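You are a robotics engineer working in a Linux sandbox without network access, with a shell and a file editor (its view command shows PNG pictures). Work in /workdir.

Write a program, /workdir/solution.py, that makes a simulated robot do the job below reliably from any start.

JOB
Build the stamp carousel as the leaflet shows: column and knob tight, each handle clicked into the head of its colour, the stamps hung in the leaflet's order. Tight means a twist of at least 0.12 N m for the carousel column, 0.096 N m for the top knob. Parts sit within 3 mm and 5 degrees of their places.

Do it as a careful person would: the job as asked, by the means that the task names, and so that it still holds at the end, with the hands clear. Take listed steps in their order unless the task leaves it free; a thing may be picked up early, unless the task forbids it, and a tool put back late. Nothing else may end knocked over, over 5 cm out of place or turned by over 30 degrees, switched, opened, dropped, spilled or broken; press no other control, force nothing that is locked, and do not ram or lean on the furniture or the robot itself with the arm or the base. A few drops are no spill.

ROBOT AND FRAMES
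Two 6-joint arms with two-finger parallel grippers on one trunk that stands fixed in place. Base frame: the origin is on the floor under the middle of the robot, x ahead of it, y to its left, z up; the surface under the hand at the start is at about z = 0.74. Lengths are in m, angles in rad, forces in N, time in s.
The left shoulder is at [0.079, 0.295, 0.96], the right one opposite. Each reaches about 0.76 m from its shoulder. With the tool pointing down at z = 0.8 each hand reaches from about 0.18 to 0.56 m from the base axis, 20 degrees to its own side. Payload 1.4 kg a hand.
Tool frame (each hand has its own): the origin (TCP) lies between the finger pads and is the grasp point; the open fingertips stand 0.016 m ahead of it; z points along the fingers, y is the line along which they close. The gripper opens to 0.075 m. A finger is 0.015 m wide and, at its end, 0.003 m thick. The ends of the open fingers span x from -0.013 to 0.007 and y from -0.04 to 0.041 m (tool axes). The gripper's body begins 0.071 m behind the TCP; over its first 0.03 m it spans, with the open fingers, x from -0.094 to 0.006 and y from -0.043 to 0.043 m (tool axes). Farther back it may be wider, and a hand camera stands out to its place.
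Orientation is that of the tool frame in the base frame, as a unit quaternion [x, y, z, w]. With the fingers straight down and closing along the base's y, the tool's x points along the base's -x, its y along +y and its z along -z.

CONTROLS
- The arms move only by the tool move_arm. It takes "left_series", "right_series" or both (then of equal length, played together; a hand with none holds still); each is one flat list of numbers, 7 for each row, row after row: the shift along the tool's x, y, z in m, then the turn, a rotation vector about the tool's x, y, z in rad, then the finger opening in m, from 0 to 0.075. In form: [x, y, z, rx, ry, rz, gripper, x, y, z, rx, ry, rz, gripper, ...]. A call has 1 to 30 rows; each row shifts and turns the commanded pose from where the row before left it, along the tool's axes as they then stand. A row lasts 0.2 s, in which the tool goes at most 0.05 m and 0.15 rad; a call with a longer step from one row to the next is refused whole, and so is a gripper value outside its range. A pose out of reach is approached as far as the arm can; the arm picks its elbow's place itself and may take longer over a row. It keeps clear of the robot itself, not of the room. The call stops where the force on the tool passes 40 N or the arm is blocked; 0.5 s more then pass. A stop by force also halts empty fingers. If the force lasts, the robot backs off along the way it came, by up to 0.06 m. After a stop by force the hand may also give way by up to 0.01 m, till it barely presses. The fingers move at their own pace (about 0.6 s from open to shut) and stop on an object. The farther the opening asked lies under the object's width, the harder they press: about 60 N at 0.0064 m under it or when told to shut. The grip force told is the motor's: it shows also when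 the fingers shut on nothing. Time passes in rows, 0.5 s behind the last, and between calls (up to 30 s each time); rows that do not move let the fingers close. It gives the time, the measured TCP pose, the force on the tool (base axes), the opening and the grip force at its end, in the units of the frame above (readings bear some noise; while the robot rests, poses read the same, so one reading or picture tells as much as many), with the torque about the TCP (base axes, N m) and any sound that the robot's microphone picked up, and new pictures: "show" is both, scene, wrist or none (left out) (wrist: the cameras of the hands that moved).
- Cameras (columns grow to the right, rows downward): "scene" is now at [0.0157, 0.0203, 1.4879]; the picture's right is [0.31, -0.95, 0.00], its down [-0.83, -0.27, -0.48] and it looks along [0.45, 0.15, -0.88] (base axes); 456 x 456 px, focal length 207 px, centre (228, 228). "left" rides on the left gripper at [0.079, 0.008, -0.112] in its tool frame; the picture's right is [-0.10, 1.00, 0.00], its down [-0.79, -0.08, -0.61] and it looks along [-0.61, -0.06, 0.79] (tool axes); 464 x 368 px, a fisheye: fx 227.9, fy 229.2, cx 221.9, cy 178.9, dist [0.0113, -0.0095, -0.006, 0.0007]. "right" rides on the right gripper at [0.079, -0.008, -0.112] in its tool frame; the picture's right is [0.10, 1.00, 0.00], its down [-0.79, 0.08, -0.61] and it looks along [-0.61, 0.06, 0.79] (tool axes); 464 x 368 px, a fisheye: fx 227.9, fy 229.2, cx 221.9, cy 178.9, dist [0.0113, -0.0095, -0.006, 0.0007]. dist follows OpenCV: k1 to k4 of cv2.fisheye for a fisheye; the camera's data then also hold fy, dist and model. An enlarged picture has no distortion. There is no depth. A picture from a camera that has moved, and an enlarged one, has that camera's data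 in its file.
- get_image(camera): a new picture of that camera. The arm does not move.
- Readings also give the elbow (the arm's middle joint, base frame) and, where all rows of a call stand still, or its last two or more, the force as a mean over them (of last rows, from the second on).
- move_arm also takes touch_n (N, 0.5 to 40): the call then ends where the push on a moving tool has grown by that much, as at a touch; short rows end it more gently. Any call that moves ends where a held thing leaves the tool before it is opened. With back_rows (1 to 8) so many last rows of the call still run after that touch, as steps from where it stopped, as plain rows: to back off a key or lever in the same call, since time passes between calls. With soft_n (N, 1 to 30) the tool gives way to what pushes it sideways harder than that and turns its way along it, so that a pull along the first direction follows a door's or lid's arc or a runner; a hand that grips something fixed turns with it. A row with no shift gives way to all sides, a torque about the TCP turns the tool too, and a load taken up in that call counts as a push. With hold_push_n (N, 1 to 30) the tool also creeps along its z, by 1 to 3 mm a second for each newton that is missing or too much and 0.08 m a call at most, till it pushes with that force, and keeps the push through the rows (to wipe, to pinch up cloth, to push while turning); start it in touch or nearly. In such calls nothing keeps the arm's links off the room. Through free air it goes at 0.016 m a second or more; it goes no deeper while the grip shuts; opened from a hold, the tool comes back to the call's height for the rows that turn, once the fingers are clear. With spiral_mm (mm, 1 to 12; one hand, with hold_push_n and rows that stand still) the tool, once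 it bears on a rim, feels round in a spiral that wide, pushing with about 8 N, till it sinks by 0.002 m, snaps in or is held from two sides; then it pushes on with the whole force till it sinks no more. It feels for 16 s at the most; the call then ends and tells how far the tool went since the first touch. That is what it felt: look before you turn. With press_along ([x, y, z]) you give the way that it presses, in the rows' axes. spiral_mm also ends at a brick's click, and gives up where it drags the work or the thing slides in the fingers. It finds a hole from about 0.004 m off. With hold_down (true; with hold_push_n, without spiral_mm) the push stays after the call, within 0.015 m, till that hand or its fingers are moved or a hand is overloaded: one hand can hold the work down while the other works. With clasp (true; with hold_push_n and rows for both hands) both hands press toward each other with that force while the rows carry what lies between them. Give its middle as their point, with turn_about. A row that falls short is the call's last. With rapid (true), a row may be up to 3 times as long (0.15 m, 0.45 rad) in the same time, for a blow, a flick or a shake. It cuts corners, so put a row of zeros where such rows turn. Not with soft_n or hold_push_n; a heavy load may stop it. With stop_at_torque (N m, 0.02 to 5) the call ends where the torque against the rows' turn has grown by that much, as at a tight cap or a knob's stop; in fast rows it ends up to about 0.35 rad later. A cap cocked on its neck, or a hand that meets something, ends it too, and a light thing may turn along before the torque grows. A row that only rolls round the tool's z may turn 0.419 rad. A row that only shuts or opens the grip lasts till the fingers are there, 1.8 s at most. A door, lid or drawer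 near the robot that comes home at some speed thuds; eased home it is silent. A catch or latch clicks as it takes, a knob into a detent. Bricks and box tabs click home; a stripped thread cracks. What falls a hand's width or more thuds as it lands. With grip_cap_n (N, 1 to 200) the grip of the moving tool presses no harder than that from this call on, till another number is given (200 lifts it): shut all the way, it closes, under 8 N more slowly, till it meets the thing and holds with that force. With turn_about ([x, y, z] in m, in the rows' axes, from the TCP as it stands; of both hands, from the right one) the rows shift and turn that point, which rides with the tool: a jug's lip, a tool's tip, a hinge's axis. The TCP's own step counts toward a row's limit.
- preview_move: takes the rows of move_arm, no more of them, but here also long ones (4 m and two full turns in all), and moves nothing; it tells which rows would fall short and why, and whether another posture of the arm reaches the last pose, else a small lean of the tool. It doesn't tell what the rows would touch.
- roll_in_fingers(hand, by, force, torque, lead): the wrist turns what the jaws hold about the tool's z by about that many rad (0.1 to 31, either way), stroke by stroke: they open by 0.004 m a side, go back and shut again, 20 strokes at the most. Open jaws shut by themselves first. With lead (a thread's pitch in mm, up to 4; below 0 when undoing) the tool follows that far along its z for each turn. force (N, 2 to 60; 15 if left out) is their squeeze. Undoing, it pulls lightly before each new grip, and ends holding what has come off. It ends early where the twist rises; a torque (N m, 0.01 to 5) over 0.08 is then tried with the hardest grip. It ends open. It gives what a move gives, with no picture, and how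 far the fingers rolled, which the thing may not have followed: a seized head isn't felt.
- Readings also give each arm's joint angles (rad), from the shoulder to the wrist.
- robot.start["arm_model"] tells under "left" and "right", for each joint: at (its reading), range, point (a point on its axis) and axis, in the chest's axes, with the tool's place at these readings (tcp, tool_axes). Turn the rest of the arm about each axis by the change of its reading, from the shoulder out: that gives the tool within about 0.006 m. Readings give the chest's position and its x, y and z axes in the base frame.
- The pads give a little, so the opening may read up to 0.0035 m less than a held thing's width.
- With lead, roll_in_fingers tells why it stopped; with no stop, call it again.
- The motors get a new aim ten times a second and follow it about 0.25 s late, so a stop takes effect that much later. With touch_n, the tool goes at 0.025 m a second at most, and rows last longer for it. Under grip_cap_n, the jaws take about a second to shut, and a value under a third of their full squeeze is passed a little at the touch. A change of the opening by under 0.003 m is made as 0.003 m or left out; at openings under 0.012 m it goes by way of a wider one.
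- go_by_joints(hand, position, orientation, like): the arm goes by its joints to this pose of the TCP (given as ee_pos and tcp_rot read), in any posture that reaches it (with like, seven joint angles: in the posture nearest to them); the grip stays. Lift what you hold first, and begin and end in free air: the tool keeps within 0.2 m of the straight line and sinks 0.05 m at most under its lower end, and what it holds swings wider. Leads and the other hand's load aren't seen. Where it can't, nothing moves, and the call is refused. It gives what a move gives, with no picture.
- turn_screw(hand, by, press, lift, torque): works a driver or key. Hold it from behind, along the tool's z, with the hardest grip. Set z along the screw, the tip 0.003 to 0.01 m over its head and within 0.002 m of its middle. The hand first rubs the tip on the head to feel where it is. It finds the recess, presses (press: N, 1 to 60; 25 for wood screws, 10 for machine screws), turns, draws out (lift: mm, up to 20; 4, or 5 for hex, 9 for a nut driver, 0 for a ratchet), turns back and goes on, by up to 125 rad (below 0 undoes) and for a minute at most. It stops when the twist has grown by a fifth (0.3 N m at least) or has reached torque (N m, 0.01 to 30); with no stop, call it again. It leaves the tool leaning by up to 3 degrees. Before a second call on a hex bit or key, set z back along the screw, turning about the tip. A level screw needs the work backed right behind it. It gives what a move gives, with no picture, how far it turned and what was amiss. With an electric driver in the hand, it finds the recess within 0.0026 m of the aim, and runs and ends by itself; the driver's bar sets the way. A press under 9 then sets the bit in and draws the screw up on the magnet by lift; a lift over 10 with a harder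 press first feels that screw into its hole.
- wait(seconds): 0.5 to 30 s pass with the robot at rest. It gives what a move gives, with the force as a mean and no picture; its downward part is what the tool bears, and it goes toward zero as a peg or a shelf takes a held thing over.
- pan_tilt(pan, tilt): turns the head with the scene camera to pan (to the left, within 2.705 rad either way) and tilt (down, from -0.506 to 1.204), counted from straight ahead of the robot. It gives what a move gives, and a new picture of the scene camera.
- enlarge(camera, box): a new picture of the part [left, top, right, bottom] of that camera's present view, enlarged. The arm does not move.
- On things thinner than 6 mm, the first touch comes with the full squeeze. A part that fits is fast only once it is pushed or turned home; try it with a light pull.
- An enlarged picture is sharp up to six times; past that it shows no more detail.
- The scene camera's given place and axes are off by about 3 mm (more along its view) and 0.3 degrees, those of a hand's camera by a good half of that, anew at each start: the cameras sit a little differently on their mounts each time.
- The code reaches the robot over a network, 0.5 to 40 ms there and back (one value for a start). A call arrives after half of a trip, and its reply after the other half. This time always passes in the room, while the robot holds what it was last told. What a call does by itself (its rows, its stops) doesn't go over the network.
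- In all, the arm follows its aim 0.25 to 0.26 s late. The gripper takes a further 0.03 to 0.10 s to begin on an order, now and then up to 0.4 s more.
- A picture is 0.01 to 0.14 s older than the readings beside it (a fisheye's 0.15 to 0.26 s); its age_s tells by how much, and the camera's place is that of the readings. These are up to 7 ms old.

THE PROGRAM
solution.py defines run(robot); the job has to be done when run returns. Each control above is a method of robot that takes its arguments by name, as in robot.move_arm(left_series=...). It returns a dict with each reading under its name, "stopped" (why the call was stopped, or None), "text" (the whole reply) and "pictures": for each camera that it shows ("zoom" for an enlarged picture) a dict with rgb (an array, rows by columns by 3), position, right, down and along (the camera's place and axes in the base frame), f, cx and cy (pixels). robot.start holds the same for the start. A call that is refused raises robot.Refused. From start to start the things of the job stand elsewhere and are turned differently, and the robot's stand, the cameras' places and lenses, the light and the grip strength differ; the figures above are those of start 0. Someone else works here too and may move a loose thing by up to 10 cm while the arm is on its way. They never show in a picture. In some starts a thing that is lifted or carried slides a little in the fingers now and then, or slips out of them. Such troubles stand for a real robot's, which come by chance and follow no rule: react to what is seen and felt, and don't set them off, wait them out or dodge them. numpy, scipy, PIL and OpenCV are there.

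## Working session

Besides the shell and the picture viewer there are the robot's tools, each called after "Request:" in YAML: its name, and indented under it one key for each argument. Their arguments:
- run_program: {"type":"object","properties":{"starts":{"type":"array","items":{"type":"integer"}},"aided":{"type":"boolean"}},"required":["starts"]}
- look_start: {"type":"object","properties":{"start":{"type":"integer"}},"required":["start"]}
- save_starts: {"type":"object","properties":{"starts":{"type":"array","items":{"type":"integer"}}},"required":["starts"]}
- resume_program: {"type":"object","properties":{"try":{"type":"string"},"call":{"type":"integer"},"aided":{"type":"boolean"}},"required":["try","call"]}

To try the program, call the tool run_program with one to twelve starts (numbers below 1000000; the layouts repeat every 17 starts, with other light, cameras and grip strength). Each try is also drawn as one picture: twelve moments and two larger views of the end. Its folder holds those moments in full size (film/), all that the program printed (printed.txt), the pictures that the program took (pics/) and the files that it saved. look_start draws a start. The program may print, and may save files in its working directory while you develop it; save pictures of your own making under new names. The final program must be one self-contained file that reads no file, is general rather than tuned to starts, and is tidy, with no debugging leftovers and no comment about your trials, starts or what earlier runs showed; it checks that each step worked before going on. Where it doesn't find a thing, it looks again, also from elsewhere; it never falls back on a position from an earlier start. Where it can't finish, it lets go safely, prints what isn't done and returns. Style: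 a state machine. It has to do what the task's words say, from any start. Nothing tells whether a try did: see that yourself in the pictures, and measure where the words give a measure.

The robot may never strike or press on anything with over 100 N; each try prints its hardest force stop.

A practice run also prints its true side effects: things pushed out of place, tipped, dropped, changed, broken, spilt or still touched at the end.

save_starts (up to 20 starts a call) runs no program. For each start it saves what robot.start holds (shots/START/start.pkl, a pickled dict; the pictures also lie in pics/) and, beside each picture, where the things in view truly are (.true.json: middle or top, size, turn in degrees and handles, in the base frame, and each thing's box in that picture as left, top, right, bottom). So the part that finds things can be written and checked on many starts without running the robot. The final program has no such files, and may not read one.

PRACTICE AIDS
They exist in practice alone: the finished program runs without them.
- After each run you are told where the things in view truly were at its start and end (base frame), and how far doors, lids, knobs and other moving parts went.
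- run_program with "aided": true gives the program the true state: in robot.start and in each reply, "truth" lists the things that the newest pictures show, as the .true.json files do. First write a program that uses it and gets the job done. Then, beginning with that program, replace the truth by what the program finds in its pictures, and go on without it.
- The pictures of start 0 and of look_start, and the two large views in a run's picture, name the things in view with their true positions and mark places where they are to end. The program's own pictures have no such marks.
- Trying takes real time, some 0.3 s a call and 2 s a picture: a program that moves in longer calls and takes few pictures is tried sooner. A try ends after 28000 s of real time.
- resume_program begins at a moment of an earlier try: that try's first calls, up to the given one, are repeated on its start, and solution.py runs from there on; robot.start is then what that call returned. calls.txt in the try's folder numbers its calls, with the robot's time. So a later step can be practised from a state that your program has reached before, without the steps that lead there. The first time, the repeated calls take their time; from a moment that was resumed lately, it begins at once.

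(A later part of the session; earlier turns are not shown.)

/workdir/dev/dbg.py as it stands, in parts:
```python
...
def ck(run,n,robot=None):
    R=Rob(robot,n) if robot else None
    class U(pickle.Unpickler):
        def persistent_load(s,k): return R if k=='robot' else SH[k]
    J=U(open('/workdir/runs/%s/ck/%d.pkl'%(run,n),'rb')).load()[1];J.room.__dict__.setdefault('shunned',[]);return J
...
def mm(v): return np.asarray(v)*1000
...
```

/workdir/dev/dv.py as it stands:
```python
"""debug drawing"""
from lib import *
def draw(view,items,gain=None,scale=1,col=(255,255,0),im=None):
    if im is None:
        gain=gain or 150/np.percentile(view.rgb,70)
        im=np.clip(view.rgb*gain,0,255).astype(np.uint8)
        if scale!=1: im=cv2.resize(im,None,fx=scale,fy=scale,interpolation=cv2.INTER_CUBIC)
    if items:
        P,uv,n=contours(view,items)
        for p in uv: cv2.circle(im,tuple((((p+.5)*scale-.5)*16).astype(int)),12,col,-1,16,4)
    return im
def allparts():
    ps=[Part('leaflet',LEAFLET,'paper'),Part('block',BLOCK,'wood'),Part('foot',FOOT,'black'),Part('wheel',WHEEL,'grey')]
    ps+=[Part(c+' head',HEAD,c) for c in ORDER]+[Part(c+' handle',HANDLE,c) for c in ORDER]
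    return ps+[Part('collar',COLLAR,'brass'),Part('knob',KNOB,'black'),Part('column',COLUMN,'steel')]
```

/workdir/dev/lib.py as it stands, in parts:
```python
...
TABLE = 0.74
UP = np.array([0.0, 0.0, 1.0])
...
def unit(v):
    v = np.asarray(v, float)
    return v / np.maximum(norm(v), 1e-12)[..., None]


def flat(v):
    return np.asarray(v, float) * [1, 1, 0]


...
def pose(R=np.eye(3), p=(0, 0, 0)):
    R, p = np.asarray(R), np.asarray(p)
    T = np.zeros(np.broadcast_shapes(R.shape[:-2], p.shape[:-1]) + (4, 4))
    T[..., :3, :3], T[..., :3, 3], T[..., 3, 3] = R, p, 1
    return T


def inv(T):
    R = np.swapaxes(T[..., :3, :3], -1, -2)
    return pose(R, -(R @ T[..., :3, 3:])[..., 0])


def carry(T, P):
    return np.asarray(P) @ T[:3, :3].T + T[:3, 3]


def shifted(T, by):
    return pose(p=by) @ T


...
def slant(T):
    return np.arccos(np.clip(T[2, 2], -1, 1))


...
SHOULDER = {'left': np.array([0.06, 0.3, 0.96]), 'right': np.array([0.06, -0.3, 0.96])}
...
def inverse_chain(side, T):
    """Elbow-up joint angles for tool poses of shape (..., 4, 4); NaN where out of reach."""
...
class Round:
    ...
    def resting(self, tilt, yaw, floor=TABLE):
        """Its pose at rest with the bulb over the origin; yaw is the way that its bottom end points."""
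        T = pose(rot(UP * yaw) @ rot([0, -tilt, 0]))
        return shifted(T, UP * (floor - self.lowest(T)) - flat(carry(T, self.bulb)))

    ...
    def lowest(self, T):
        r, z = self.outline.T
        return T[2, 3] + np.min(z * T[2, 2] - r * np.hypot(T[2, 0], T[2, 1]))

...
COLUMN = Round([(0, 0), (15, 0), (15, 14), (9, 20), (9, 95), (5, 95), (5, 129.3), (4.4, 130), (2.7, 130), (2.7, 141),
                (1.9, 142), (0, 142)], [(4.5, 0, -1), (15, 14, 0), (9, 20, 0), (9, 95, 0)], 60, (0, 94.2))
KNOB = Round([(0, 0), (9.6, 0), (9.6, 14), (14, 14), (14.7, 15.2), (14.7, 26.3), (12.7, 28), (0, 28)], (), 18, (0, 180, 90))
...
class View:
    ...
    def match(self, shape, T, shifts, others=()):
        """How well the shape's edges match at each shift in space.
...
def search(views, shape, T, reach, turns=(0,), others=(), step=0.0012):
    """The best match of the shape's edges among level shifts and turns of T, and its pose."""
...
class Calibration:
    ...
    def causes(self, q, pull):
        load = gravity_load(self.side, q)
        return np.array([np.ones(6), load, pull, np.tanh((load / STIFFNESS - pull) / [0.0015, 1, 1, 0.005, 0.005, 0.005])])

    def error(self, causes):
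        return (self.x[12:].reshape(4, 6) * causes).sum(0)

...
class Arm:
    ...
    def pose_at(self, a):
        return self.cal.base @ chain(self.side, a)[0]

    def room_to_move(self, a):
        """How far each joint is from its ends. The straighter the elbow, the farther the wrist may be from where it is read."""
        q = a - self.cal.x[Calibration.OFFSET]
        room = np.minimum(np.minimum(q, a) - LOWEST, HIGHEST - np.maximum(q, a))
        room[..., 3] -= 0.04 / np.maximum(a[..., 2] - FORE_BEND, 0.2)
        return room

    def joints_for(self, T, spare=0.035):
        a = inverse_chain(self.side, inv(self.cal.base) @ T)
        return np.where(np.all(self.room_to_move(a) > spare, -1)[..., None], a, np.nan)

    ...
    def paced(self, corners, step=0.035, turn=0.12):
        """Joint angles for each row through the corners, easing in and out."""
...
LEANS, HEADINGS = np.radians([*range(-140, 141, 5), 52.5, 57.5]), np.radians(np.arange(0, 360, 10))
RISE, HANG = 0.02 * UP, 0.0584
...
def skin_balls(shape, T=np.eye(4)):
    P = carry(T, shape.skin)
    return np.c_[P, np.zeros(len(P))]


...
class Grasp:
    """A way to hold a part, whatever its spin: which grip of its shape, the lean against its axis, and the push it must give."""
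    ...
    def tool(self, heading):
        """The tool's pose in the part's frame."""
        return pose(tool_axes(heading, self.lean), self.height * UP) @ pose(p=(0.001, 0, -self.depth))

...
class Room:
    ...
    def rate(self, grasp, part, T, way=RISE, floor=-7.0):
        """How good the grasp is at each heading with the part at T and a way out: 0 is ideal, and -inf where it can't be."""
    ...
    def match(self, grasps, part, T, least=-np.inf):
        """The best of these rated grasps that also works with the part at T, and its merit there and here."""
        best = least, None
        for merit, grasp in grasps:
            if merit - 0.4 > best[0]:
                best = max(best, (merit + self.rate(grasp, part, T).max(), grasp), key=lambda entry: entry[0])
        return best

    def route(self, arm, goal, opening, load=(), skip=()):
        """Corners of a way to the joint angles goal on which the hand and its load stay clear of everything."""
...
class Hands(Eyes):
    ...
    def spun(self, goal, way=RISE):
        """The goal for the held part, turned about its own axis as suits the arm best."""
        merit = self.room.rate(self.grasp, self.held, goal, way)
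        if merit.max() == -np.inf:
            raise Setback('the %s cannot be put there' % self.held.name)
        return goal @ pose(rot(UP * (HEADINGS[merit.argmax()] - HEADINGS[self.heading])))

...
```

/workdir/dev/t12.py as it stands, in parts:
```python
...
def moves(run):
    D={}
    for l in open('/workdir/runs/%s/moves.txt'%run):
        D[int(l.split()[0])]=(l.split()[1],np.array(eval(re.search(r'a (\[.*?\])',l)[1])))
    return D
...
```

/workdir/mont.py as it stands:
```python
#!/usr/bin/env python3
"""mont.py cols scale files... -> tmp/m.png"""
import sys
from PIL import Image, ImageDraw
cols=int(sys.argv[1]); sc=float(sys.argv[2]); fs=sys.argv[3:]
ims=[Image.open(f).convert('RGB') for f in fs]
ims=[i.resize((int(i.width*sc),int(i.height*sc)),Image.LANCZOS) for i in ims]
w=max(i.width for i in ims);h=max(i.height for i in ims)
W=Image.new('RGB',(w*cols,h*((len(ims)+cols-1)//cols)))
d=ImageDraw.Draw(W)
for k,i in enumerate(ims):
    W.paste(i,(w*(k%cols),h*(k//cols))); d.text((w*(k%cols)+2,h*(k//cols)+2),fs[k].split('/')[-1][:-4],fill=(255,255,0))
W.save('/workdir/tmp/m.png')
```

View /workdir/tmp/m.png

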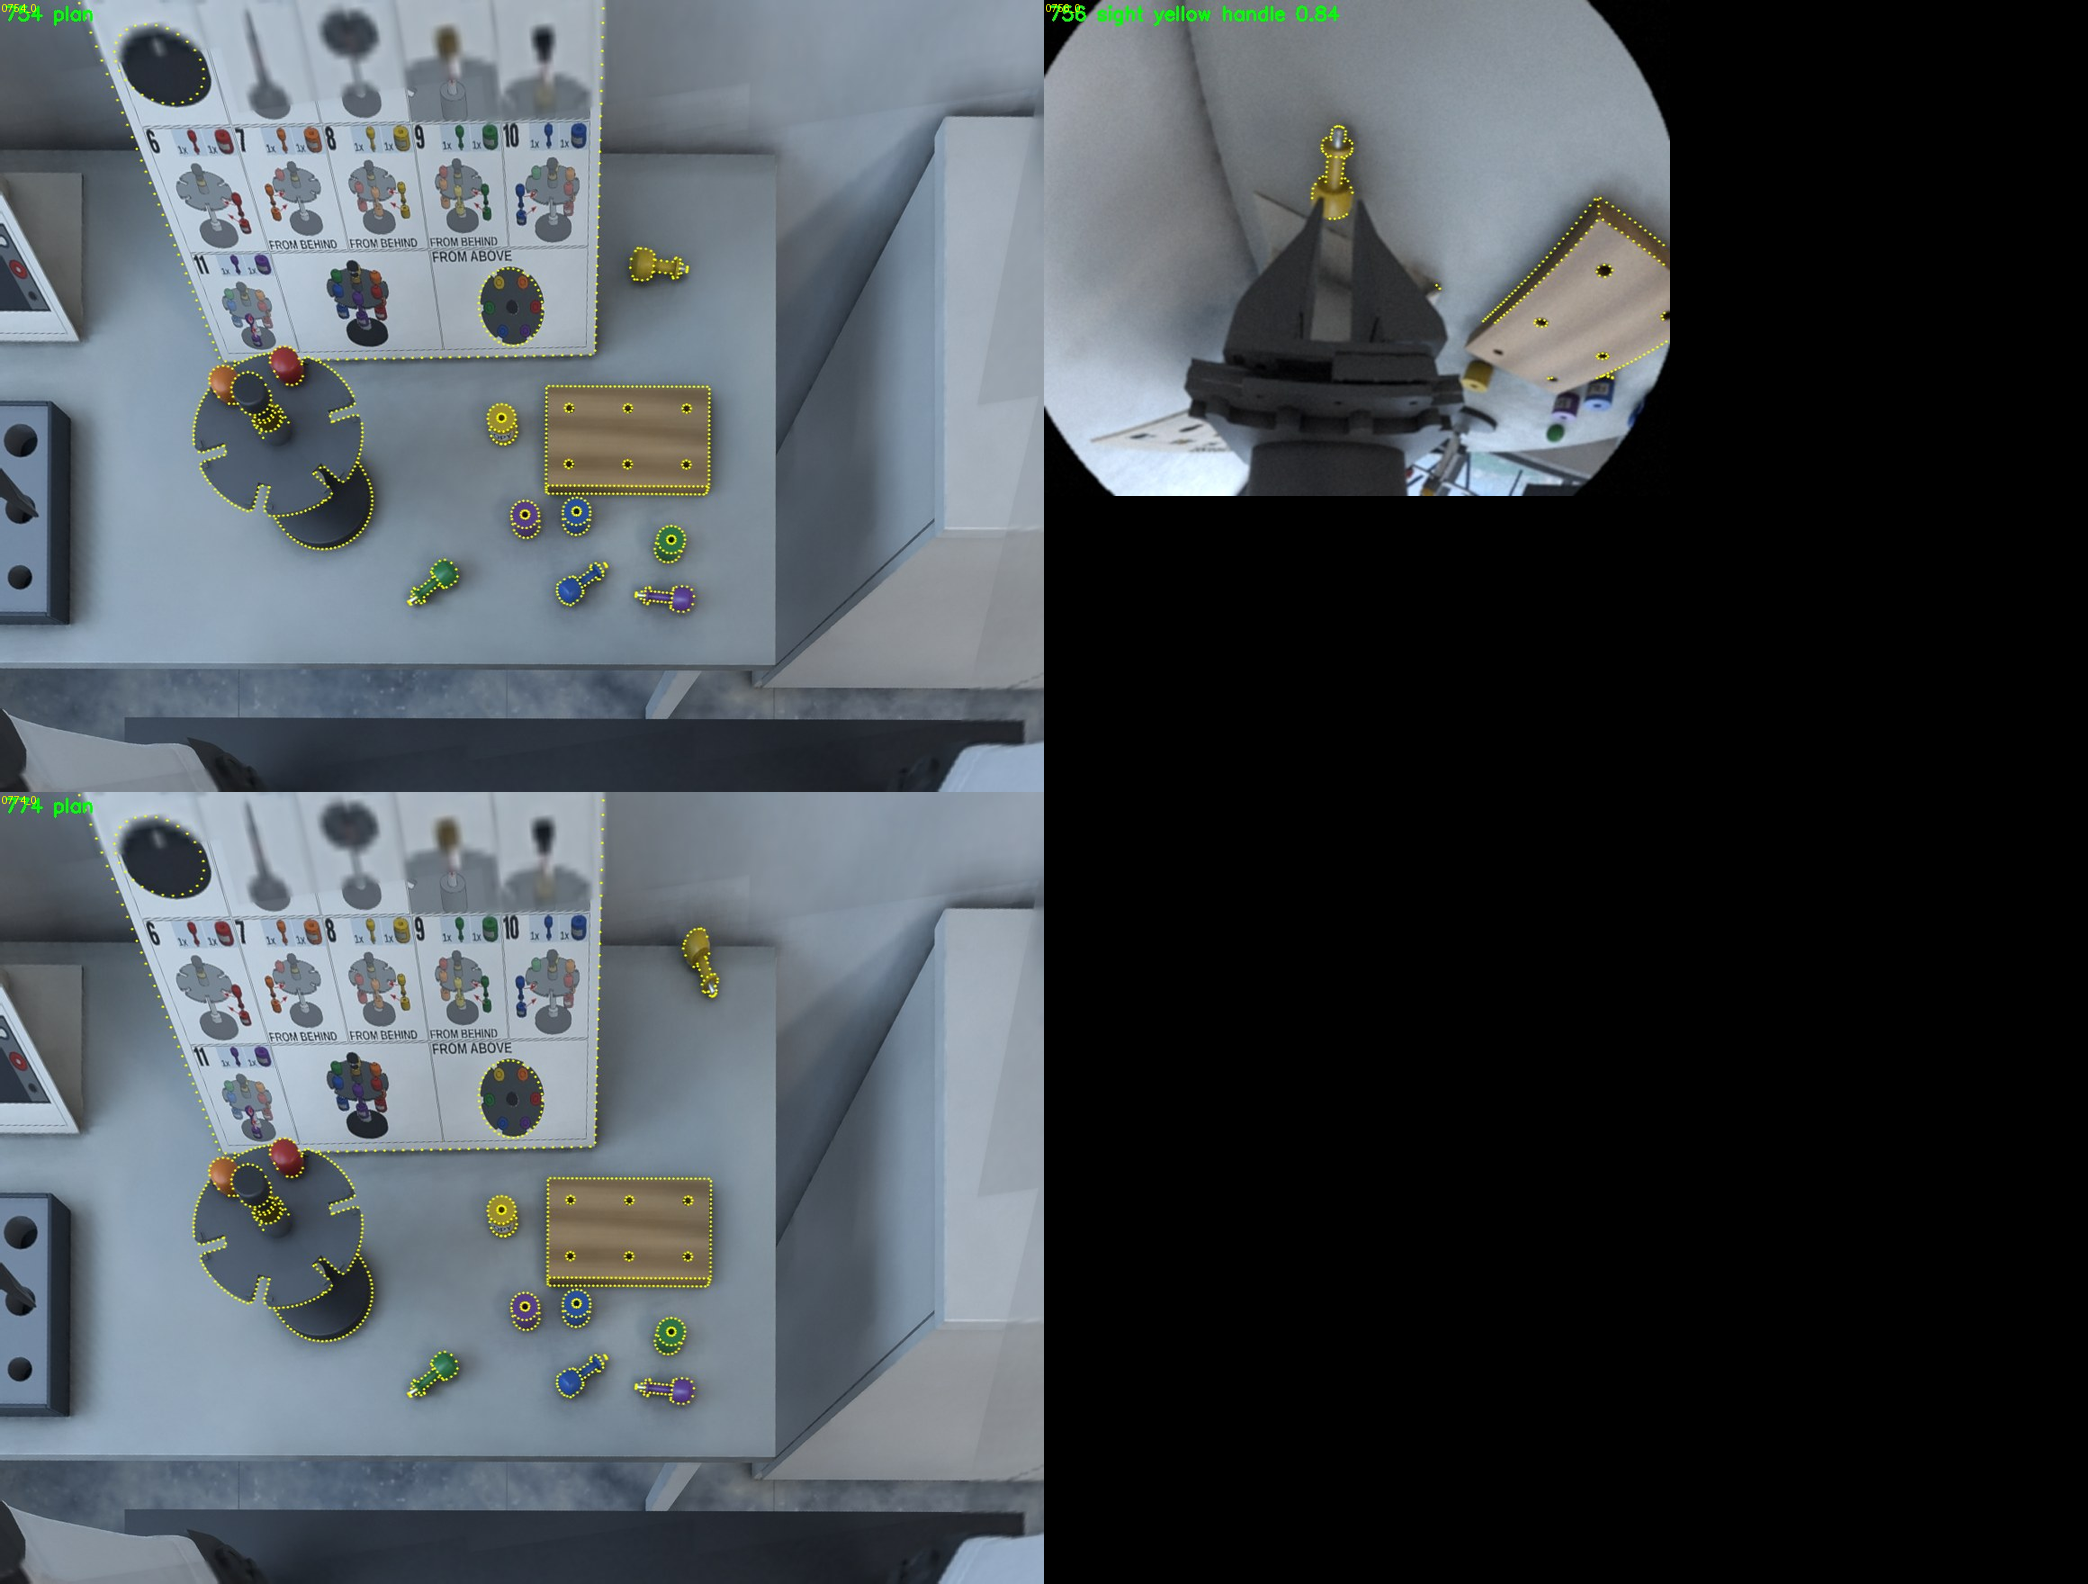

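```bash
cd /workdir/runs; sed -n '/== \[754\]/,/== \[764\]/p' 058_start61/log.txt; cat > /workdir/dev/gst.py <<'EOF'
"""grasp statistics over batches: hold correction after the take by grip and reach"""
import re,sys,glob,numpy as np
rows=[]
for d in sorted(sum([glob.glob('/workdir/runs/%s_start*'%b) for b in sys.argv[1:]],[])):
    L=open(d+'/log.txt').read().split('\n')
    for i,l in enumerate(L):
        m=re.match(r'  \[(\d+)\] take (.*) (left|right) grip (\d) lean (\S+) merit (\S+) at \[(.*)\]',l)
        if not m: continue
        p=np.array(m[7].split(),float);sh=np.array([60,300 if m[3]=='left' else -300]);r=np.hypot(*(p[:2]-sh))
        hold=None;bad='';loc=None;op=None
        for k in L[i+1:i+40]:
            if k.startswith('==') and 'HANG' not in k or ' take ' in k: break
            if '!!' in k: bad=k[3:70];break
            h=re.search(r'locate\(\d+\) (\S+) \[(.*)\]',k)
            if h and loc is None: loc=(float(h[1]),np.array(h[2].split(),float))
            h=re.search(r'took: opening (\S+) \(width (\S+)\)',k)
            if h: op=float(h[2])-float(h[1])
            h=re.search(r'\] hold (\S+) \[(.*)\]',k)
            if h and hold is None: hold=np.array(h[2].split(),float)
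        rows.append((d.split('/')[-1],int(m[1]),m[2].split()[-1],m[3],int(m[4]),float(m[5]),float(m[6]),r,loc,op,hold,bad))
if __name__=='__main__':
    np.set_printoptions(precision=1,suppress=True,linewidth=200)
    for r in rows:
        if r[7]>600 or r[2]=='handle' and r[4]>=2 and abs(r[5])>45: print(*r[:7],'%.0f'%r[7],r[8] and (r[8][0],r[8][1][:3]),'%.1f'%r[9],None if r[10] is None else r[10][[0,1,2,4]],r[11])
EOF
python3 /workdir/dev/gst.py 056 057 058 | sed 's/array//' | cut -c1-190
```

```text
== [754] JOIN ['yellow stamp']  robot 1440 s, real 2027 s
  [754] take yellow handle right grip 3 lean 100 merit -2.14 at [684.6 -72.8 753.6]
  [756] locate(0) 0.90 [-1.9  0.   1.1  2.2  3.8  2.2]
  [756] sight yellow handle 0.84 [ 0.4 -0.2 -0.  -6.2]
  [760] settle(3) [ 0.5 -0.4 -0.4  7.9  8.1  8.6]
  [761] settle(0) [-0.4  0.2  0.6  1.7  6.  -0.3]
  [762] took: opening 0.0 (width 9.8)
!! [762] Setback: the fingers did not close well on the yellow handle
== [762] RECOVER ['yellow stamp']  robot 1466 s, real 2055 s
== [764] LOOK ['yellow stamp']  robot 1469 s, real 2058 s
056_start48 721 head right 0 50.0 -0.46 661 (0.76, ([0.7, 0.5, 0.6])) 1.1 [ 0.3 -0.2  0.   0.1] 
056_start49 467 stamp left 0 40.0 -0.38 624 (0.93, ([-0.2,  0.7,  0.3])) 0.8 None [480] Setback: the red stamp is not in the fingers as it was
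056_start49 535 handle right 1 -65.0 -1.77 609 (0.93, ([-1.2, -0.1, -0.9])) 0.8 [-0.4  0.2  0.   0.1] 
056_start49 800 handle left 0 40.0 -0.3 610 (0.85, ([-0.8,  0.2,  0.4])) 0.8 None [814] Setback: the left arm stopped: stopped in row 6 (left hand): 
056_start49 827 handle left 0 40.0 -0.52 611 (0.92, ([-0.6,  0.2, -0.4])) 0.8 None 
056_start49 849 stamp left 0 40.0 -0.51 610 (0.93, ([-0.3,  0.3, -0.6])) 0.8 [-0.2 -0.3  0.  -0.3] 
056_start50 541 handle right 3 -75.0 -1.96 617 (0.94, ([-0.6,  0.3, -0.6])) 1.1 [-0.1  0.   0.   0. ] 
056_start50 958 stamp right 0 -45.0 -1.11 612 (0.87, ([-1.6,  0.3,  0.5])) 0.9 [ 0.5  0.2  0.5 28.9] 
056_start51 829 head right 0 45.0 -0.55 655 (0.89, ([-0.7,  0.3,  0.5])) 1.7 [ 0.2  0.3  0.  -0. ] 
056_start53 607 stamp left 0 50.0 -0.53 683 (0.94, ([ 0.8, -0.6, -3.1])) 0.8 [ 0.4 -0.5 -0.   1.4] 
056_start53 676 handle right 0 -40.0 -0.33 608 (0.9, ([ 0.5,  1.4, -0.5])) 0.8 [-0.4  0.1 -0.  -0. ] 
056_start53 874 handle right 1 125.0 -0.94 652 (0.93, ([ 2. ,  1.4, -1.4])) 0.4 [-0.  -0.1 -0.  -0.1] 
056_start54 956 head right 0 50.0 -0.61 665 (0.86, ([-0.1, -0.9, -0. ])) 1.4 [-0.3 -0.2  0.   0.1] 
056_start54 985 handle right 3 125.0 -1.71 667 (0.93, ([-0.8, -0.9,  0.2])) 1.1 [ 0.2 -0.1 -0.  -0. ] 
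056_start56 903 handle right 3 125.0 -1.75 650 (0.89, ([-0.2, -1.2,  0.5])) 1.5 [ 0.5 -0.1  0.   0. ] 
056_start56 1020 handle right 1 125.0 -0.69 631 (0.95, ([0.6, 0.2, 0.1])) 0.7 [-0.2 -0.1 -0.  -0. ] 
056_start59 835 head right 0 50.0 -0.62 665 (0.78, ([ 0.6, -1.4, -1.1])) 1.4 [ 0.8  0.8 -0.  -0.1] 
056_start62 619 stamp left 0 40.0 -0.42 621 (0.93, ([-0.7, -1.1, -0.6])) 0.8 [-0.4  0.1 -0.   1.3] 
056_start64 272 knob left 0 45.0 -0.3 620 (0.91, ([0.8, 0.4, 0. ])) 0.7 [ 0.3 -0.3 -0.  -0. ] 
056_start64 567 handle right 0 40.0 -0.46 650 (0.92, ([-0.6, -0.5, -0.1])) 0.7 None [578] Setback: the right arm stopped: stopped in row 6 (right hand)
056_start64 591 handle right 0 40.0 -0.93 649 (0.83, ([-0.4, -0.3, -0.5])) 0.7 None 
056_start64 611 stamp right 0 60.0 -0.45 649 (0.95, ([ 0.9, -1.5, -0.1])) 0.7 [-0.1  0.5  0.  -0. ] 
057_start17 774 head right 0 45.0 -0.55 652 (0.87, ([-2. ,  1. ,  0.9])) 1.5 [ 0.4 -0.   0.  -0. ] 
057_start19 647 stamp left 0 50.0 -0.48 690 (0.94, ([1.5, 1.1, 1.2])) 0.9 [-0.3 -0.1  0.  -0.8] 
057_start19 714 handle right 0 -45.0 -0.36 606 (0.89, ([-0.9,  0. ,  0.8])) 0.9 [-0.   0.3 -0.   0. ] 
057_start19 905 handle right 1 125.0 -0.91 654 (0.56, ([-0.1, -0.7,  0.4])) 0.9 [-0.4  0.5 -0.  -0. ] 
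057_start26 586 handle right 0 30.0 -1.85 612 (0.84, ([-1.7,  0.1, -0. ])) 0.8 None 
057_start26 612 stamp right 0 40.0 -0.26 615 (0.88, ([-0.1,  0.4,  0.6])) 0.8 [-0.4  0.5 -0.   0.1] 
057_start26 898 handle right 0 -40.0 -0.69 666 (0.94, ([-0.7, -1.4,  0.3])) 0.8 [-1.7 -0.2 -0.   0. ] 
057_start27 629 handle right 0 125.0 -0.26 603 (0.92, ([-0.6,  0.3, -1.9])) 0.8 [-0.3  0.1 -0.  -0.1] 
057_start27 744 handle right 3 100.0 -2.26 677 (0.9, ([-0.4, -0.7,  0.5])) 1.3 [-1.7  0.6 -0.   0. ] 
057_start28 604 stamp left 0 40.0 -0.41 626 (0.91, ([ 0.1, -1.4, -1. ])) 0.6 [-0.1  0.1 -2.6 -0.2] 
057_start30 300 knob left 0 45.0 -0.3 618 (0.91, ([-0. , -1.1,  1. ])) 0.6 [0.4 0.2 0.  0. ] 
057_start30 567 head right 0 50.0 -0.36 647 (0.88, ([ 0. , -0.5, -0. ])) 1.0 [ -5.6   0.3  11.7 -63.2] 
057_start31 725 stamp left 0 40.0 -0.46 627 (0.93, ([-0.9,  0.9,  0.7])) 0.8 [-0.1  0.6  0.  -0.1] 
057_start31 763 head right 0 45.0 -0.45 656 (0.92, ([-1.9, -0. ,  0.5])) 0.9 [ 0.2 -0.2  0.   0. ] 
057_start32 498 stamp left 0 50.0 -0.32 631 (0.92, ([-0.2, -0.5, -0.2])) 0.9 [-0.4  0.  -0.   0.7] 
057_start32 534 handle right 1 -60.0 -1.82 609 (0.89, ([-0. , -0.4, -0.9])) 0.9 [-0.7 -0.   0.   0.1] 
057_start32 757 handle left 0 40.0 -2.55 611 (0.91, ([ 0.6,  0.1, -0.3])) 0.9 None 
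057_start32 780 stamp left 0 40.0 -0.29 611 (0.87, ([-0.2,  0. , -0. ])) 0.9 [-0.1 -0.2 -0.   0.1] 
057_start33 576 handle right 3 -75.0 -1.99 624 (0.84, ([-0.3,  1.5,  0.6])) 1.2 [-0.2  0.1 -0.   0. ] 
057_start37 821 head right 1 53.0 -0.67 667 (0.91, ([ 0.9,  0.6, -0. ])) 1.6 [ -5.3   0.2  13.3 -62.4] 
057_start37 845 handle right 3 125.0 -1.76 669 (0.95, ([0.4, 0.9, 0.3])) 1.2 [ 0. -0. -0. -0.] 
058_start57 716 handle left 0 50.0 -0.29 604 (0.92, ([1.3, 1. , 0.2])) 0.9 [ 0.2  0.2 -0.8 12.4] 
058_start57 898 handle right 3 115.0 -2.55 693 (0.96, ([2.6, 0.2, 0.8])) 1.1 [ 0.1  0.3 -0.  -0. ] 
058_start58 817 stamp left 0 40.0 -0.27 612 (0.91, ([-0.1, -0.5,  0.3])) 0.7 [-1.1  0.1 -0.  -0.1] 
058_start58 854 head right 1 55.0 -1.37 708 (0.8, ([ 0.9, -0.1,  0. ])) 1.4 [-0.4  0.3 -0.   0. ] 
058_start58 980 handle right 3 -70.0 -2.38 647 (0.97, ([ 0.3,  0.5, -0.3])) 1.3 [-0.2  0.2 -0.  -0. ] 
058_start60 863 handle right 0 -40.0 -0.57 651 (0.81, ([-3.2, -0.6,  1.9])) 0.8 [-1.2 -0.2 -0.   0. ] 
058_start61 754 handle right 3 100.0 -2.14 665 (0.9, ([-1.9,  0. ,  1.1])) 9.8 None [762] Setback: the fingers did not close well on the yellow handle
058_start65 761 stamp left 0 50.0 -0.34 639 (0.9, ([-1.1, -1.8, -1.3])) 0.8 [-0.7  0.1  0.  -0.7] 
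058_start65 796 head right 0 45.0 -0.49 660 (0.9, ([ 1.2,  0.1, -0.2])) 1.2 [-0.7 -0.  -0.  -0.1] 
058_start66 554 stamp left 0 50.0 -0.31 635 (0.94, ([-0.7, -1.6,  0.2])) 0.8 [-0.5 -0.3 -0.   1.3] 
058_start66 591 handle right 1 -60.0 -1.83 613 (0.9, ([ 0.9, -0.2, -0.5])) 0.8 [0.2 0.2 0.  0. ] 
058_start66 839 handle left 0 40.0 -2.62 620 (0.91, ([ 0.2,  0.6, -0.2])) 0.8 None 
058_start66 867 stamp left 0 40.0 -0.3 620 (0.87, ([0.1, 0.4, 0.2])) 0.8 [ 0.1 -0.2 -1.7 -3.6] 
058_start67 607 handle right 3 -75.0 -1.97 620 (0.86, ([0.6, 0. , 0.1])) 1.0 [ 0.2 -0.  -0.   0. ] 
058_start68 842 head right 0 45.0 -0.54 653 (0.88, ([-0.1,  0.9,  0.6])) 1.6 [ 0.1 -0.1  0.  -0. ] 
058_start70 757 stamp left 0 50.0 -0.52 681 (0.96, ([ 1.2, -0.6, -0.8])) 0.8 [-0.5 -0.3 -0.   1.1] 
058_start70 824 handle right 0 -40.0 -0.32 603 (0.91, ([ 0.6, -0.1, -0.1])) 0.8 [-0.2  0.2 -0.  -0. ] 
058_start70 1063 handle right 1 125.0 -0.93 645 (0.94, ([ 1. ,  1.5, -2.3])) 0.8 [-0.8 -0.2 -0.  -0. ] 
058_start71 859 head right 0 50.0 -0.62 671 (0.88, ([-0.6, -1.7, -1. ])) 1.3 [-0.4  0.3  0.   0.1] 
058_start71 887 handle right 3 125.0 -1.73 674 (0.93, ([-0.4, -0.3,  0.7])) 1.1 [ 1.1  0.1  0.  -0. ] 
```

```bash
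cd /workdir/runs; for d in 05[3-8]_start*; do awk -v d=$d '/ take /{t=$0} / put /{p=$0} /left the tool/&&/STOPPED/{print d, $1, $5,$6, "|", t, "|", p} /== /{p=""}' $d/log.txt 2>/dev/null; done | sed 's/  */ /g' | cut -c1-200; echo; for d in 05[6-8]_start*; do grep -h " take " $d/log.txt | awk '{print ($4=="left"||$4=="right")?$3:$4}'; done | sort | uniq -c
```

```text
056_start50 [944] row 10 | [925] take green stamp left grip 0 lean 30 merit -0.28 at [562.3 7.4 805.2] | 
057_start24 [105] row 6 | [98] take column left grip 1 lean 60 merit -1.73 at [333.7 334.9 751.6] | 
057_start24 [133] row 22 | [119] take column left grip 0 lean 60 merit -2.77 at [332.9 333.7 751.6] | [132] put column at [465.7 145.5 800. ]
057_start37 [449] row 10 | [331] take knob left grip 0 lean 0 merit -0.12 at [403.1 108. 758. ] | 
058_start52 [135] row 10 | [126] take column left grip 1 lean -55 merit -0.79 at [355.7 223.6 751.6] | [134] put column at [333.1 80.7 800. ]
058_start66 [113] row 7 | [103] take column left grip 0 lean 0 merit -0.28 at [424.3 193.3 800. ] | 
058_start70 [145] row 5 | [135] take column right grip 1 lean 60 merit -1.05 at [405.3 109.8 751.6] | [144] put column at [382.4 180.9 800. ]
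058_start70 [1195] row 8 | [1186] take blue stamp left grip 0 lean 30 merit -0.34 at [ 399.2 -153.2 805.2] | 

     38 collar
     89 column
     34 foot
    500 handle
     29 head
     59 knob
      6 no
     65 stamp
     32 wheel
```

```bash
cd /workdir/dev; cat > t21.py <<'EOF'
from dbg import *
np.set_printoptions(precision=3,suppress=True,linewidth=200)
J=ck('058_start38',276);room=J.room;k=room['knob'];c=room['column'];A=J.left
print(J.site,c.T[:3,3],A.cal.x[:6],A.cal.x[12:18])
g=Grasp(A,KNOB,0,0.)
for h in (.130,.142,.15,.175,.187):
    T=c.T@pose(p=h*UP);tool=T@g.tool(HEADINGS)
    a=inverse_chain('left',inv(A.cal.base)@tool);r=A.room_to_move(a)
    print(h,room.rate(g,k,T,(.15-h)*UP).max(),np.nanmax(r.min(1)),r[np.nanargmax(r.min(1))],a[np.nanargmax(r.min(1))])
for rr in np.arange(.26,.42,.02):
    T=pose(p=SHOULDER['left']*[1,1,0]+rr*unit(flat(c.T[:3,3]-SHOULDER['left']))+(TABLE+.022+.175)*UP);tool=T@g.tool(HEADINGS)
    a=inverse_chain('left',inv(A.cal.base)@tool);r=A.room_to_move(a)
    print('%.2f'%rr,r[np.nanargmax(r.min(1))])
EOF
python3 t21.py; grep -v locate ../runs/058_start52/log.txt | sed -n 1,30p;  python3 /workdir/mont.py 2 0.7 ../runs/058_start52/v/0126_0.jpg ../runs/058_start52/v/0149_0.jpg
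```

```text
[0.417 0.211 0.   ] [0.417 0.216 0.762] [-0.015  0.005 -0.002  0.006 -0.012 -0.   ] [-0.    -0.016  0.007 -0.092 -0.02   0.007]
0.13 -0.8449836635544214 0.24221487855176918 [2.16  1.621 1.134 0.242 1.523 0.313] [-0.34   0.421  1.561  1.171 -0.013 -1.739]
0.142 -inf 0.1959494244424079 [2.161 1.628 1.095 0.196 1.523 0.312] [-0.339  0.415  1.522  1.217 -0.013 -1.739]
0.15 -inf 0.1752258618254241 [2.378 1.653 1.102 0.176 1.526 0.175] [-0.122  0.389  1.529  1.237 -0.01   1.884]
0.175 -inf 0.07706021004833476 [2.167 1.664 1.015 0.077 1.523 0.132] [-0.333  0.378  1.442  1.333 -0.013 -1.92 ]
0.187 -inf 0.027538543557186997 [2.168 1.663 0.965 0.028 1.523 0.131] [-0.332  0.38   1.392  1.381 -0.013 -1.92 ]
0.26 [2.429 1.547 1.172 0.156 1.525 0.421]
0.28 [2.414 1.594 1.22  0.154 1.526 0.231]
0.30 [2.404 1.669 1.301 0.146 1.526 0.221]
0.32 [2.395 1.744 1.238 0.133 1.526 0.213]
0.34 [2.161 1.771 1.156 0.115 1.523 0.118]
0.36 [2.167 1.693 1.053 0.088 1.523 0.113]
0.38 [2.172 1.611 0.94  0.054 1.523 0.107]
0.40 [2.176 1.525 0.814 0.009 1.523 0.103]
started 12:29:56
== [2] LOOK ['column']  robot 2 s, real 1 s
== [14] CALIBRATE ['column']  robot 10 s, real 126 s
== [39] LOOK ['column']  robot 110 s, real 265 s
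  [49] confirm moved column [ 0.  0.  0. 20.]
== [49] CLEAR_SITE ['column']  robot 118 s, real 280 s
  [49] take yellow handle left grip 0 lean -70 merit -0.29 at [497.5  92.1 753.6]
  [51] sight yellow handle 0.95 [-0.   0.3 -0.  -6. ]
  [52] settle(0) [-0.5  0.3 -0.  -0.5 -1.7 -1.7]
  [55] settle(2) [ 0.4  0.1  0.2 -5.8 -0.8  1.6]
  [56] took: opening 25.3 (width 26.0)
  [57] put yellow handle at [513.6 154.3 753.6]
  [59] hold 0.89 [-0.1  0.3  0.   0.   0.   0. ]
  [64] sight yellow handle 0.95 [ 0.1  1.   0.  -1.8]
== [64] LOOK ['column']  robot 154 s, real 326 s
== [74] CLEAR_SITE ['column']  robot 160 s, real 339 s
  [74] take collar left grip 0 lean 0 merit -0.55 at [423.   85.3 745.5]
  [76] sight collar 0.97 [-0.   0.2 -0.   0. ]
  [78] settle(1) [-0.3 -0.5  0.4  5.5 -2.9 -8.7]
  [79] settle(0) [ 0.4  0.5  0.6 -5.4  3.4  1.4]
  [80] took: opening 21.4 (width 23.8)
  [81] put collar at [343.1 -69.3 745.5]
  [83] hold 0.97 [ 0.5  0.1  0.  -0.   0.   0. ]
  [89] sight collar 0.97 [ 0.3 -0.4 -0.  -0. ]
== [89] LOOK ['column']  robot 194 s, real 382 s
== [100] CLEAR_SITE ['column']  robot 204 s, real 397 s
  [100] take knob left grip 0 lean 10 merit -0.10 at [446.8 182.9 758. ]
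  [102] sight knob 0.94 [-0.2 -0.  -0.   0. ]
  [104] settle(1) [-0.3  0.9  0.4 -0.   0.7  5.1]
  [107] settle(2) [-0.9  0.5  0.6 -2.1  6.1  2.5]
```

View /workdir/tmp/m.png

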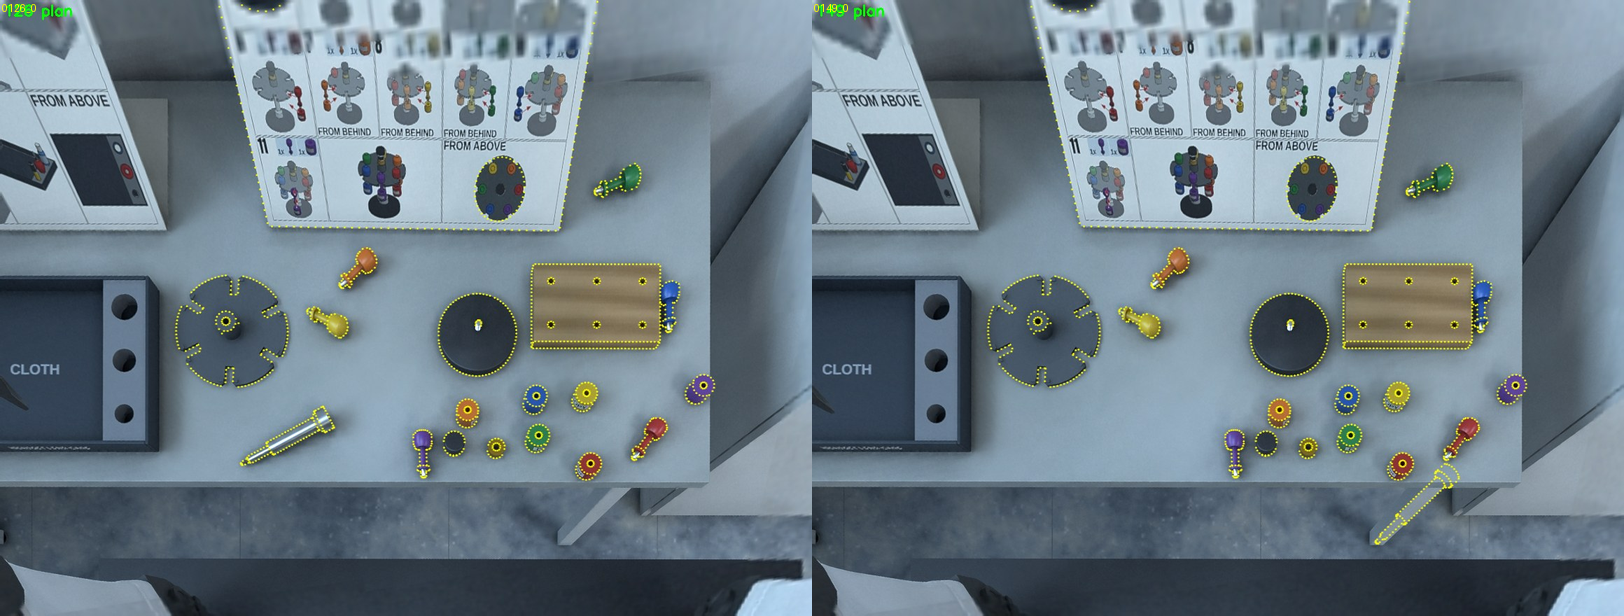

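```bash
cd /workdir/runs; ls 058_start52; sed -n '/^13[3-6] /p' 058_start52/calls.txt | cut -c1-200; cat /workdir/dev/t12.py | head -50; for r in 058_start66:113 058_start70:145 058_start70:1195 056_start50:944; do d=${r%:*}; n=${r#*:}; grep -A8 "\[$n\] STOPPED" $d/log.txt | grep "sought\|confirm"; done
```

```text
calls.txt
ck
film
film.png
log.txt
moves.txt
pics
pics.txt
printed.txt
solution.py
v
133 265.9 s move_arm
134 268.1 s move_arm
135 271.3 s move_arm
136 272.0 s go_by_joints
from dbg import *
np.set_printoptions(precision=3)
import re
def moves(run):
    D={}
    for l in open('/workdir/runs/%s/moves.txt'%run):
        D[int(l.split()[0])]=(l.split()[1],np.array(eval(re.search(r'a (\[.*?\])',l)[1])))
    return D
def report(run,c,n):
    J=ck(run,c);side,a=moves(run)[n];arm=J.arms[side=='r'];T,pts,axes=chain(arm.side,a);T=arm.cal.base@T;pts=carry(arm.cal.base,pts)
    print(run,n,side,a,'tcp',T[:3,3],'\n elbow',pts[2],'wrist',pts[3],'centre',pts[4],'cam',carry(T,[.088,0,-.124]),'\n tool axes',T[:3,:3].T.round(2).tolist())
    B=hand_balls(.036);P=carry(T,B[:,:3])
    for p in J.room.parts.values():
        if p.T is None: continue
        d=p.shape.distance(carry(inv(p.T),P))-B[:,3];e=p.shape.distance(carry(inv(p.T),pts[3:5]))
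        if d.min()<.02 or e.min()<.11: print('  ',p.name,p.place,'hand %.3f'%d.min(),B[d.argmin()],'wrist,centre',e, 'in tool',carry(inv(T),p.place))
    d=P[:,2]-B[:,3]-TABLE;print('   table',d.min(),B[d.argmin()])
    d=PLATFORM[0].distance(carry(inv(PLATFORM[1]),P))-B[:,3];print('   platform',d.min(),B[d.argmin()])
if __name__=='__main__':
    report('052_start45',483,494);report('052_start45',483,495);report('052_start39',675,699)
  [127] sought knob: (array([337.5, 127.7, 758. ]), 'tilt 0', 'moved 41.5')
  [127] sought column: (array([330.5, 247.6, 751.6]), 'tilt 94', None)
  [159] sought column: (array([390.9,  90.3, 751.6]), 'tilt 94', None)
  [1209] sought blue stamp: (array([ 400.3, -152.4,  805.2]), 'tilt 0', None)
  [958] sought green stamp: (array([567.6,  41.2, 753.9]), 'tilt 91', None)
```

```bash
cd /workdir/dev; cat > t22.py <<'EOF'
from dbg import *
from t12 import moves
np.set_printoptions(precision=0,suppress=True,linewidth=200)
def show(run,c,nlift,grip,lean,side,goalp,rows):
    J=ck(run,c);room=J.room;col=room['column'];arm=J.arms[side=='r'];M=moves(run)
    a0=M[nlift][1];g=Grasp(arm,COLUMN,grip,np.radians(lean));h=room.rate(g,col,col.T).argmax()
    hold=inv(g.tool(HEADINGS[h]));J.arm,J.held,J.grasp,J.heading,J.hold=arm,col,g,h,hold
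    print(run,'ground',mm(room.ground).ravel(),'start',mm(carry(col.T,COLUMN.ends)).ravel())
    start=arm.joints_for(shifted(col.T,RISE)@inv(hold),0.)
    arm.q=arm.aim=start-arm.cal.error(arm.cal.causes(start,0*start))
    goal=J.spun(shifted(COLUMN.resting(0,0),[*goalp,0]))
    corners=room.route(arm,arm.joints_for(shifted(goal,RISE)@inv(hold),0.),.017,[skin_balls(COLUMN,hold)],[col])
    for k,a in enumerate(arm.paced(corners,.022,.1)):
        T=arm.pose_at(a)@hold
        if k%2==1: print('  row',k+1,'cog',mm(carry(T,.055*UP)),'lowest',mm(COLUMN.lowest(T)-TABLE).round(),'slant',np.degrees(slant(T)).round(),'<<<' if abs(k+1-rows)<1.5 else '')
show('058_start52',126,134,1,-55,'l',(.333,.081),10)
show('058_start70',135,144,1,60,'r',(.382,.181),5)
EOF
python3 t22.py; python3 /workdir/mont.py 4 0.5 ../runs/058_start52/film/*.png 2>&1 | tail -1; ls ../runs/058_start52/film
```

```text
058_start52 ground [ 313. -359.  725.  372.] start [382. 170. 756. 320. 297. 746.]
  row 2 cog [359. 219. 783.] lowest 31.0 slant 94.0 
  row 4 cog [359. 219. 802.] lowest 50.0 slant 94.0 
  row 6 cog [359. 217. 822.] lowest 70.0 slant 94.0 
  row 8 cog [365. 207. 823.] lowest 69.0 slant 93.0 
  row 10 cog [372. 194. 823.] lowest 68.0 slant 89.0 <<<
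  row 12 cog [379. 180. 825.] lowest 64.0 slant 84.0 
  row 14 cog [386. 166. 826.] lowest 59.0 slant 78.0 
  row 16 cog [393. 153. 826.] lowest 54.0 slant 71.0 
  row 18 cog [399. 141. 827.] lowest 49.0 slant 64.0 
  row 20 cog [390. 131. 828.] lowest 45.0 slant 56.0 
  row 22 cog [377. 121. 830.] lowest 42.0 slant 47.0 
  row 24 cog [364. 111. 833.] lowest 40.0 slant 37.0 
  row 26 cog [353. 101. 836.] lowest 40.0 slant 27.0 
  row 28 cog [345.  93. 838.] lowest 41.0 slant 17.0 
  row 30 cog [338.  87. 839.] lowest 43.0 slant 8.0 
  row 32 cog [334.  82. 840.] lowest 45.0 slant 1.0 
  row 34 cog [333.  81. 826.] lowest 31.0 slant 0.0 
  row 36 cog [333.  81. 815.] lowest 20.0 slant 0.0 
058_start70 ground [ 322. -309.  705.  409.] start [375. 161. 756. 447.  40. 746.]
  row 2 cog [403. 114. 783.] lowest 31.0 slant 94.0 
  row 4 cog [401. 115. 799.] lowest 46.0 slant 94.0 <<<
  row 6 cog [395. 119. 806.] lowest 51.0 slant 90.0 <<<
  row 8 cog [386. 122. 814.] lowest 55.0 slant 85.0 
  row 10 cog [378. 125. 825.] lowest 59.0 slant 79.0 
  row 12 cog [370. 127. 836.] lowest 64.0 slant 71.0 
  row 14 cog [364. 127. 847.] lowest 69.0 slant 63.0 
  row 16 cog [359. 126. 858.] lowest 75.0 slant 55.0 
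  row 18 cog [361. 132. 854.] lowest 66.0 slant 47.0 
  row 20 cog [368. 145. 844.] lowest 51.0 slant 37.0 
  row 22 cog [375. 157. 838.] lowest 42.0 slant 26.0 
  row 24 cog [379. 168. 836.] lowest 39.0 slant 15.0 
  row 26 cog [382. 177. 837.] lowest 41.0 slant 6.0 
  row 28 cog [382. 181. 836.] lowest 41.0 slant 0.0 
  row 30 cog [382. 181. 820.] lowest 25.0 slant 0.0 
00_0s.png
01_40s.png
02_83s.png
03_109s.png
04_159s.png
05_190s.png
06_246s.png
07_300s.png
08_409s.png
09_478s.png
10_591s.png
11_600s.png
```

```bash
cat > /workdir/solution.py <<'EOF'
import numpy as np
def run(robot):
    def tell(tag,r):
        print(tag,r['clock'],r['right_opening'],r['right_grasp_force'],r['right_ee_pos'],r['right_wrist_force'])
        for t in r.get('truth') or []:
            if 'handle' in str(t.get('name')) and t.get('middle',[0])[0]>0.6: print('   ',t)
    tell('start',robot.start)
    tell('pic',robot.get_image(camera='right'))
    robot.enlarge(camera='right',box=[160,80,290,210])
    robot.enlarge(camera='scene',box=[250,90,350,190])
    z=[0,0,0,0,0,0,0.0]
    tell('soft',robot.move_arm(right_series=z*2,grip_cap_n=5))
    tell('pic',robot.get_image(camera='right'))
    robot.enlarge(camera='right',box=[160,80,290,210])
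    tell('hard',robot.move_arm(right_series=z*2,grip_cap_n=200))
    tell('pic',robot.get_image(camera='right'))
    robot.enlarge(camera='right',box=[160,80,290,210])
    tell('scene',robot.get_image(camera='scene'))
EOF
```

```text
(no output)
```

Request:
resume_program:
  try: "058_start61"
  call: 761
  aided: true

```text
start 61: the program crashed; ended at 1464 s after 1 calls; force stops 0; side effects: none; picture: runs/059_start61/film.png
truly, at the start (base frame, m): carousel foot middle [0.461, 0.191, 0.757], turned 31.0 degrees; stamp wheel middle [0.455, 0.457, 0.752], turned -107.0 degrees; brass collar middle [0.283, 0.335, 0.745], turned -109.0 degrees; stamp head middle [0.336, -0.186, 0.752], turned -170.0 degrees; stamp head middle [0.409, -0.164, 0.752], turned -114.0 degrees; stamp head middle [0.515, 0.081, 0.752], turned -104.0 degrees; stamp head middle [0.381, -0.106, 0.752], turned 29.0 degrees; stamp head middle [0.412, -0.002, 0.752], turned 80.0 degrees; stamp head middle [0.408, 0.055, 0.752], turned 89.0 degrees; carousel column middle [0.467, 0.313, 0.751], turned -41.0 degrees; top knob middle [0.333, 0.299, 0.754], turned -168.0 degrees; stamp handle middle [0.256, 0.162, 0.748], turned -142.0 degrees; stamp handle middle [0.636, -0.215, 0.752], turned -164.0 degrees; stamp handle middle [0.695, -0.094, 0.752], turned -89.0 degrees; stamp handle middle [0.335, 0.16, 0.752], turned 126.0 degrees; stamp handle middle [0.339, -0.009, 0.752], turned -103.0 degrees
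truly, at the end (base frame, m): carousel foot middle [0.436, 0.286, 0.757], turned 31.0 degrees; stamp wheel middle [0.436, 0.286, 0.87], turned -132.0 degrees; brass collar middle [0.436, 0.286, 0.887], turned -71.0 degrees; stamp head middle [0.491, 0.274, 0.817], turned -111.0 degrees; stamp head middle [0.472, 0.33, 0.817], turned -36.0 degrees; stamp head middle [0.515, 0.081, 0.752], turned -104.0 degrees; stamp head middle [0.381, -0.106, 0.752], turned 29.0 degrees; stamp head middle [0.412, -0.002, 0.752], turned 80.0 degrees; stamp head middle [0.408, 0.055, 0.752], turned 89.0 degrees; carousel column middle [0.436, 0.286, 0.833], turned -50.0 degrees; top knob middle [0.436, 0.286, 0.907], turned -25.0 degrees; stamp handle middle [0.493, 0.274, 0.851], turned 150.0 degrees; stamp handle middle [0.474, 0.33, 0.851], turned -141.0 degrees; stamp handle middle [0.695, -0.094, 0.752], turned -89.0 degrees; stamp handle middle [0.335, 0.16, 0.752], turned 126.0 degrees; stamp handle middle [0.339, -0.009, 0.752], turned -103.0 degrees
start 1464.4 0.0151 0.1 [0.6831, -0.1, 0.7782] [-7.3, -2.3, 0.0]
Traceback (most recent call last):
  File "solution.py", line 8, in run
    tell('pic',robot.get_image(camera='right'))
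    ~~~~^^^^^^^^^^^^^^^^^^^^^^^^^^^^^^^^^^^^^^^
  File "solution.py", line 4, in tell
    print(tag,r['clock'],r['right_opening'],r['right_grasp_force'],r['right_ee_pos'],r['right_wrist_force'])
              ~^^^^^^^^^
KeyError: 'clock'
```

```bash
cd /workdir; sed -i "s/print(tag,r\['clock'\],r\['right_opening'\],r\['right_grasp_force'\],r\['right_ee_pos'\],r\['right_wrist_force'\])/print(tag,[r.get(k) for k in ('clock','right_opening','right_grasp_force','right_ee_pos','right_wrist_force')])/" solution.py; cat solution.py | head -6
```

```text
import numpy as np
def run(robot):
    def tell(tag,r):
        print(tag,[r.get(k) for k in ('clock','right_opening','right_grasp_force','right_ee_pos','right_wrist_force')])
        for t in r.get('truth') or []:
            if 'handle' in str(t.get('name')) and t.get('middle',[0])[0]>0.6: print('   ',t)
```

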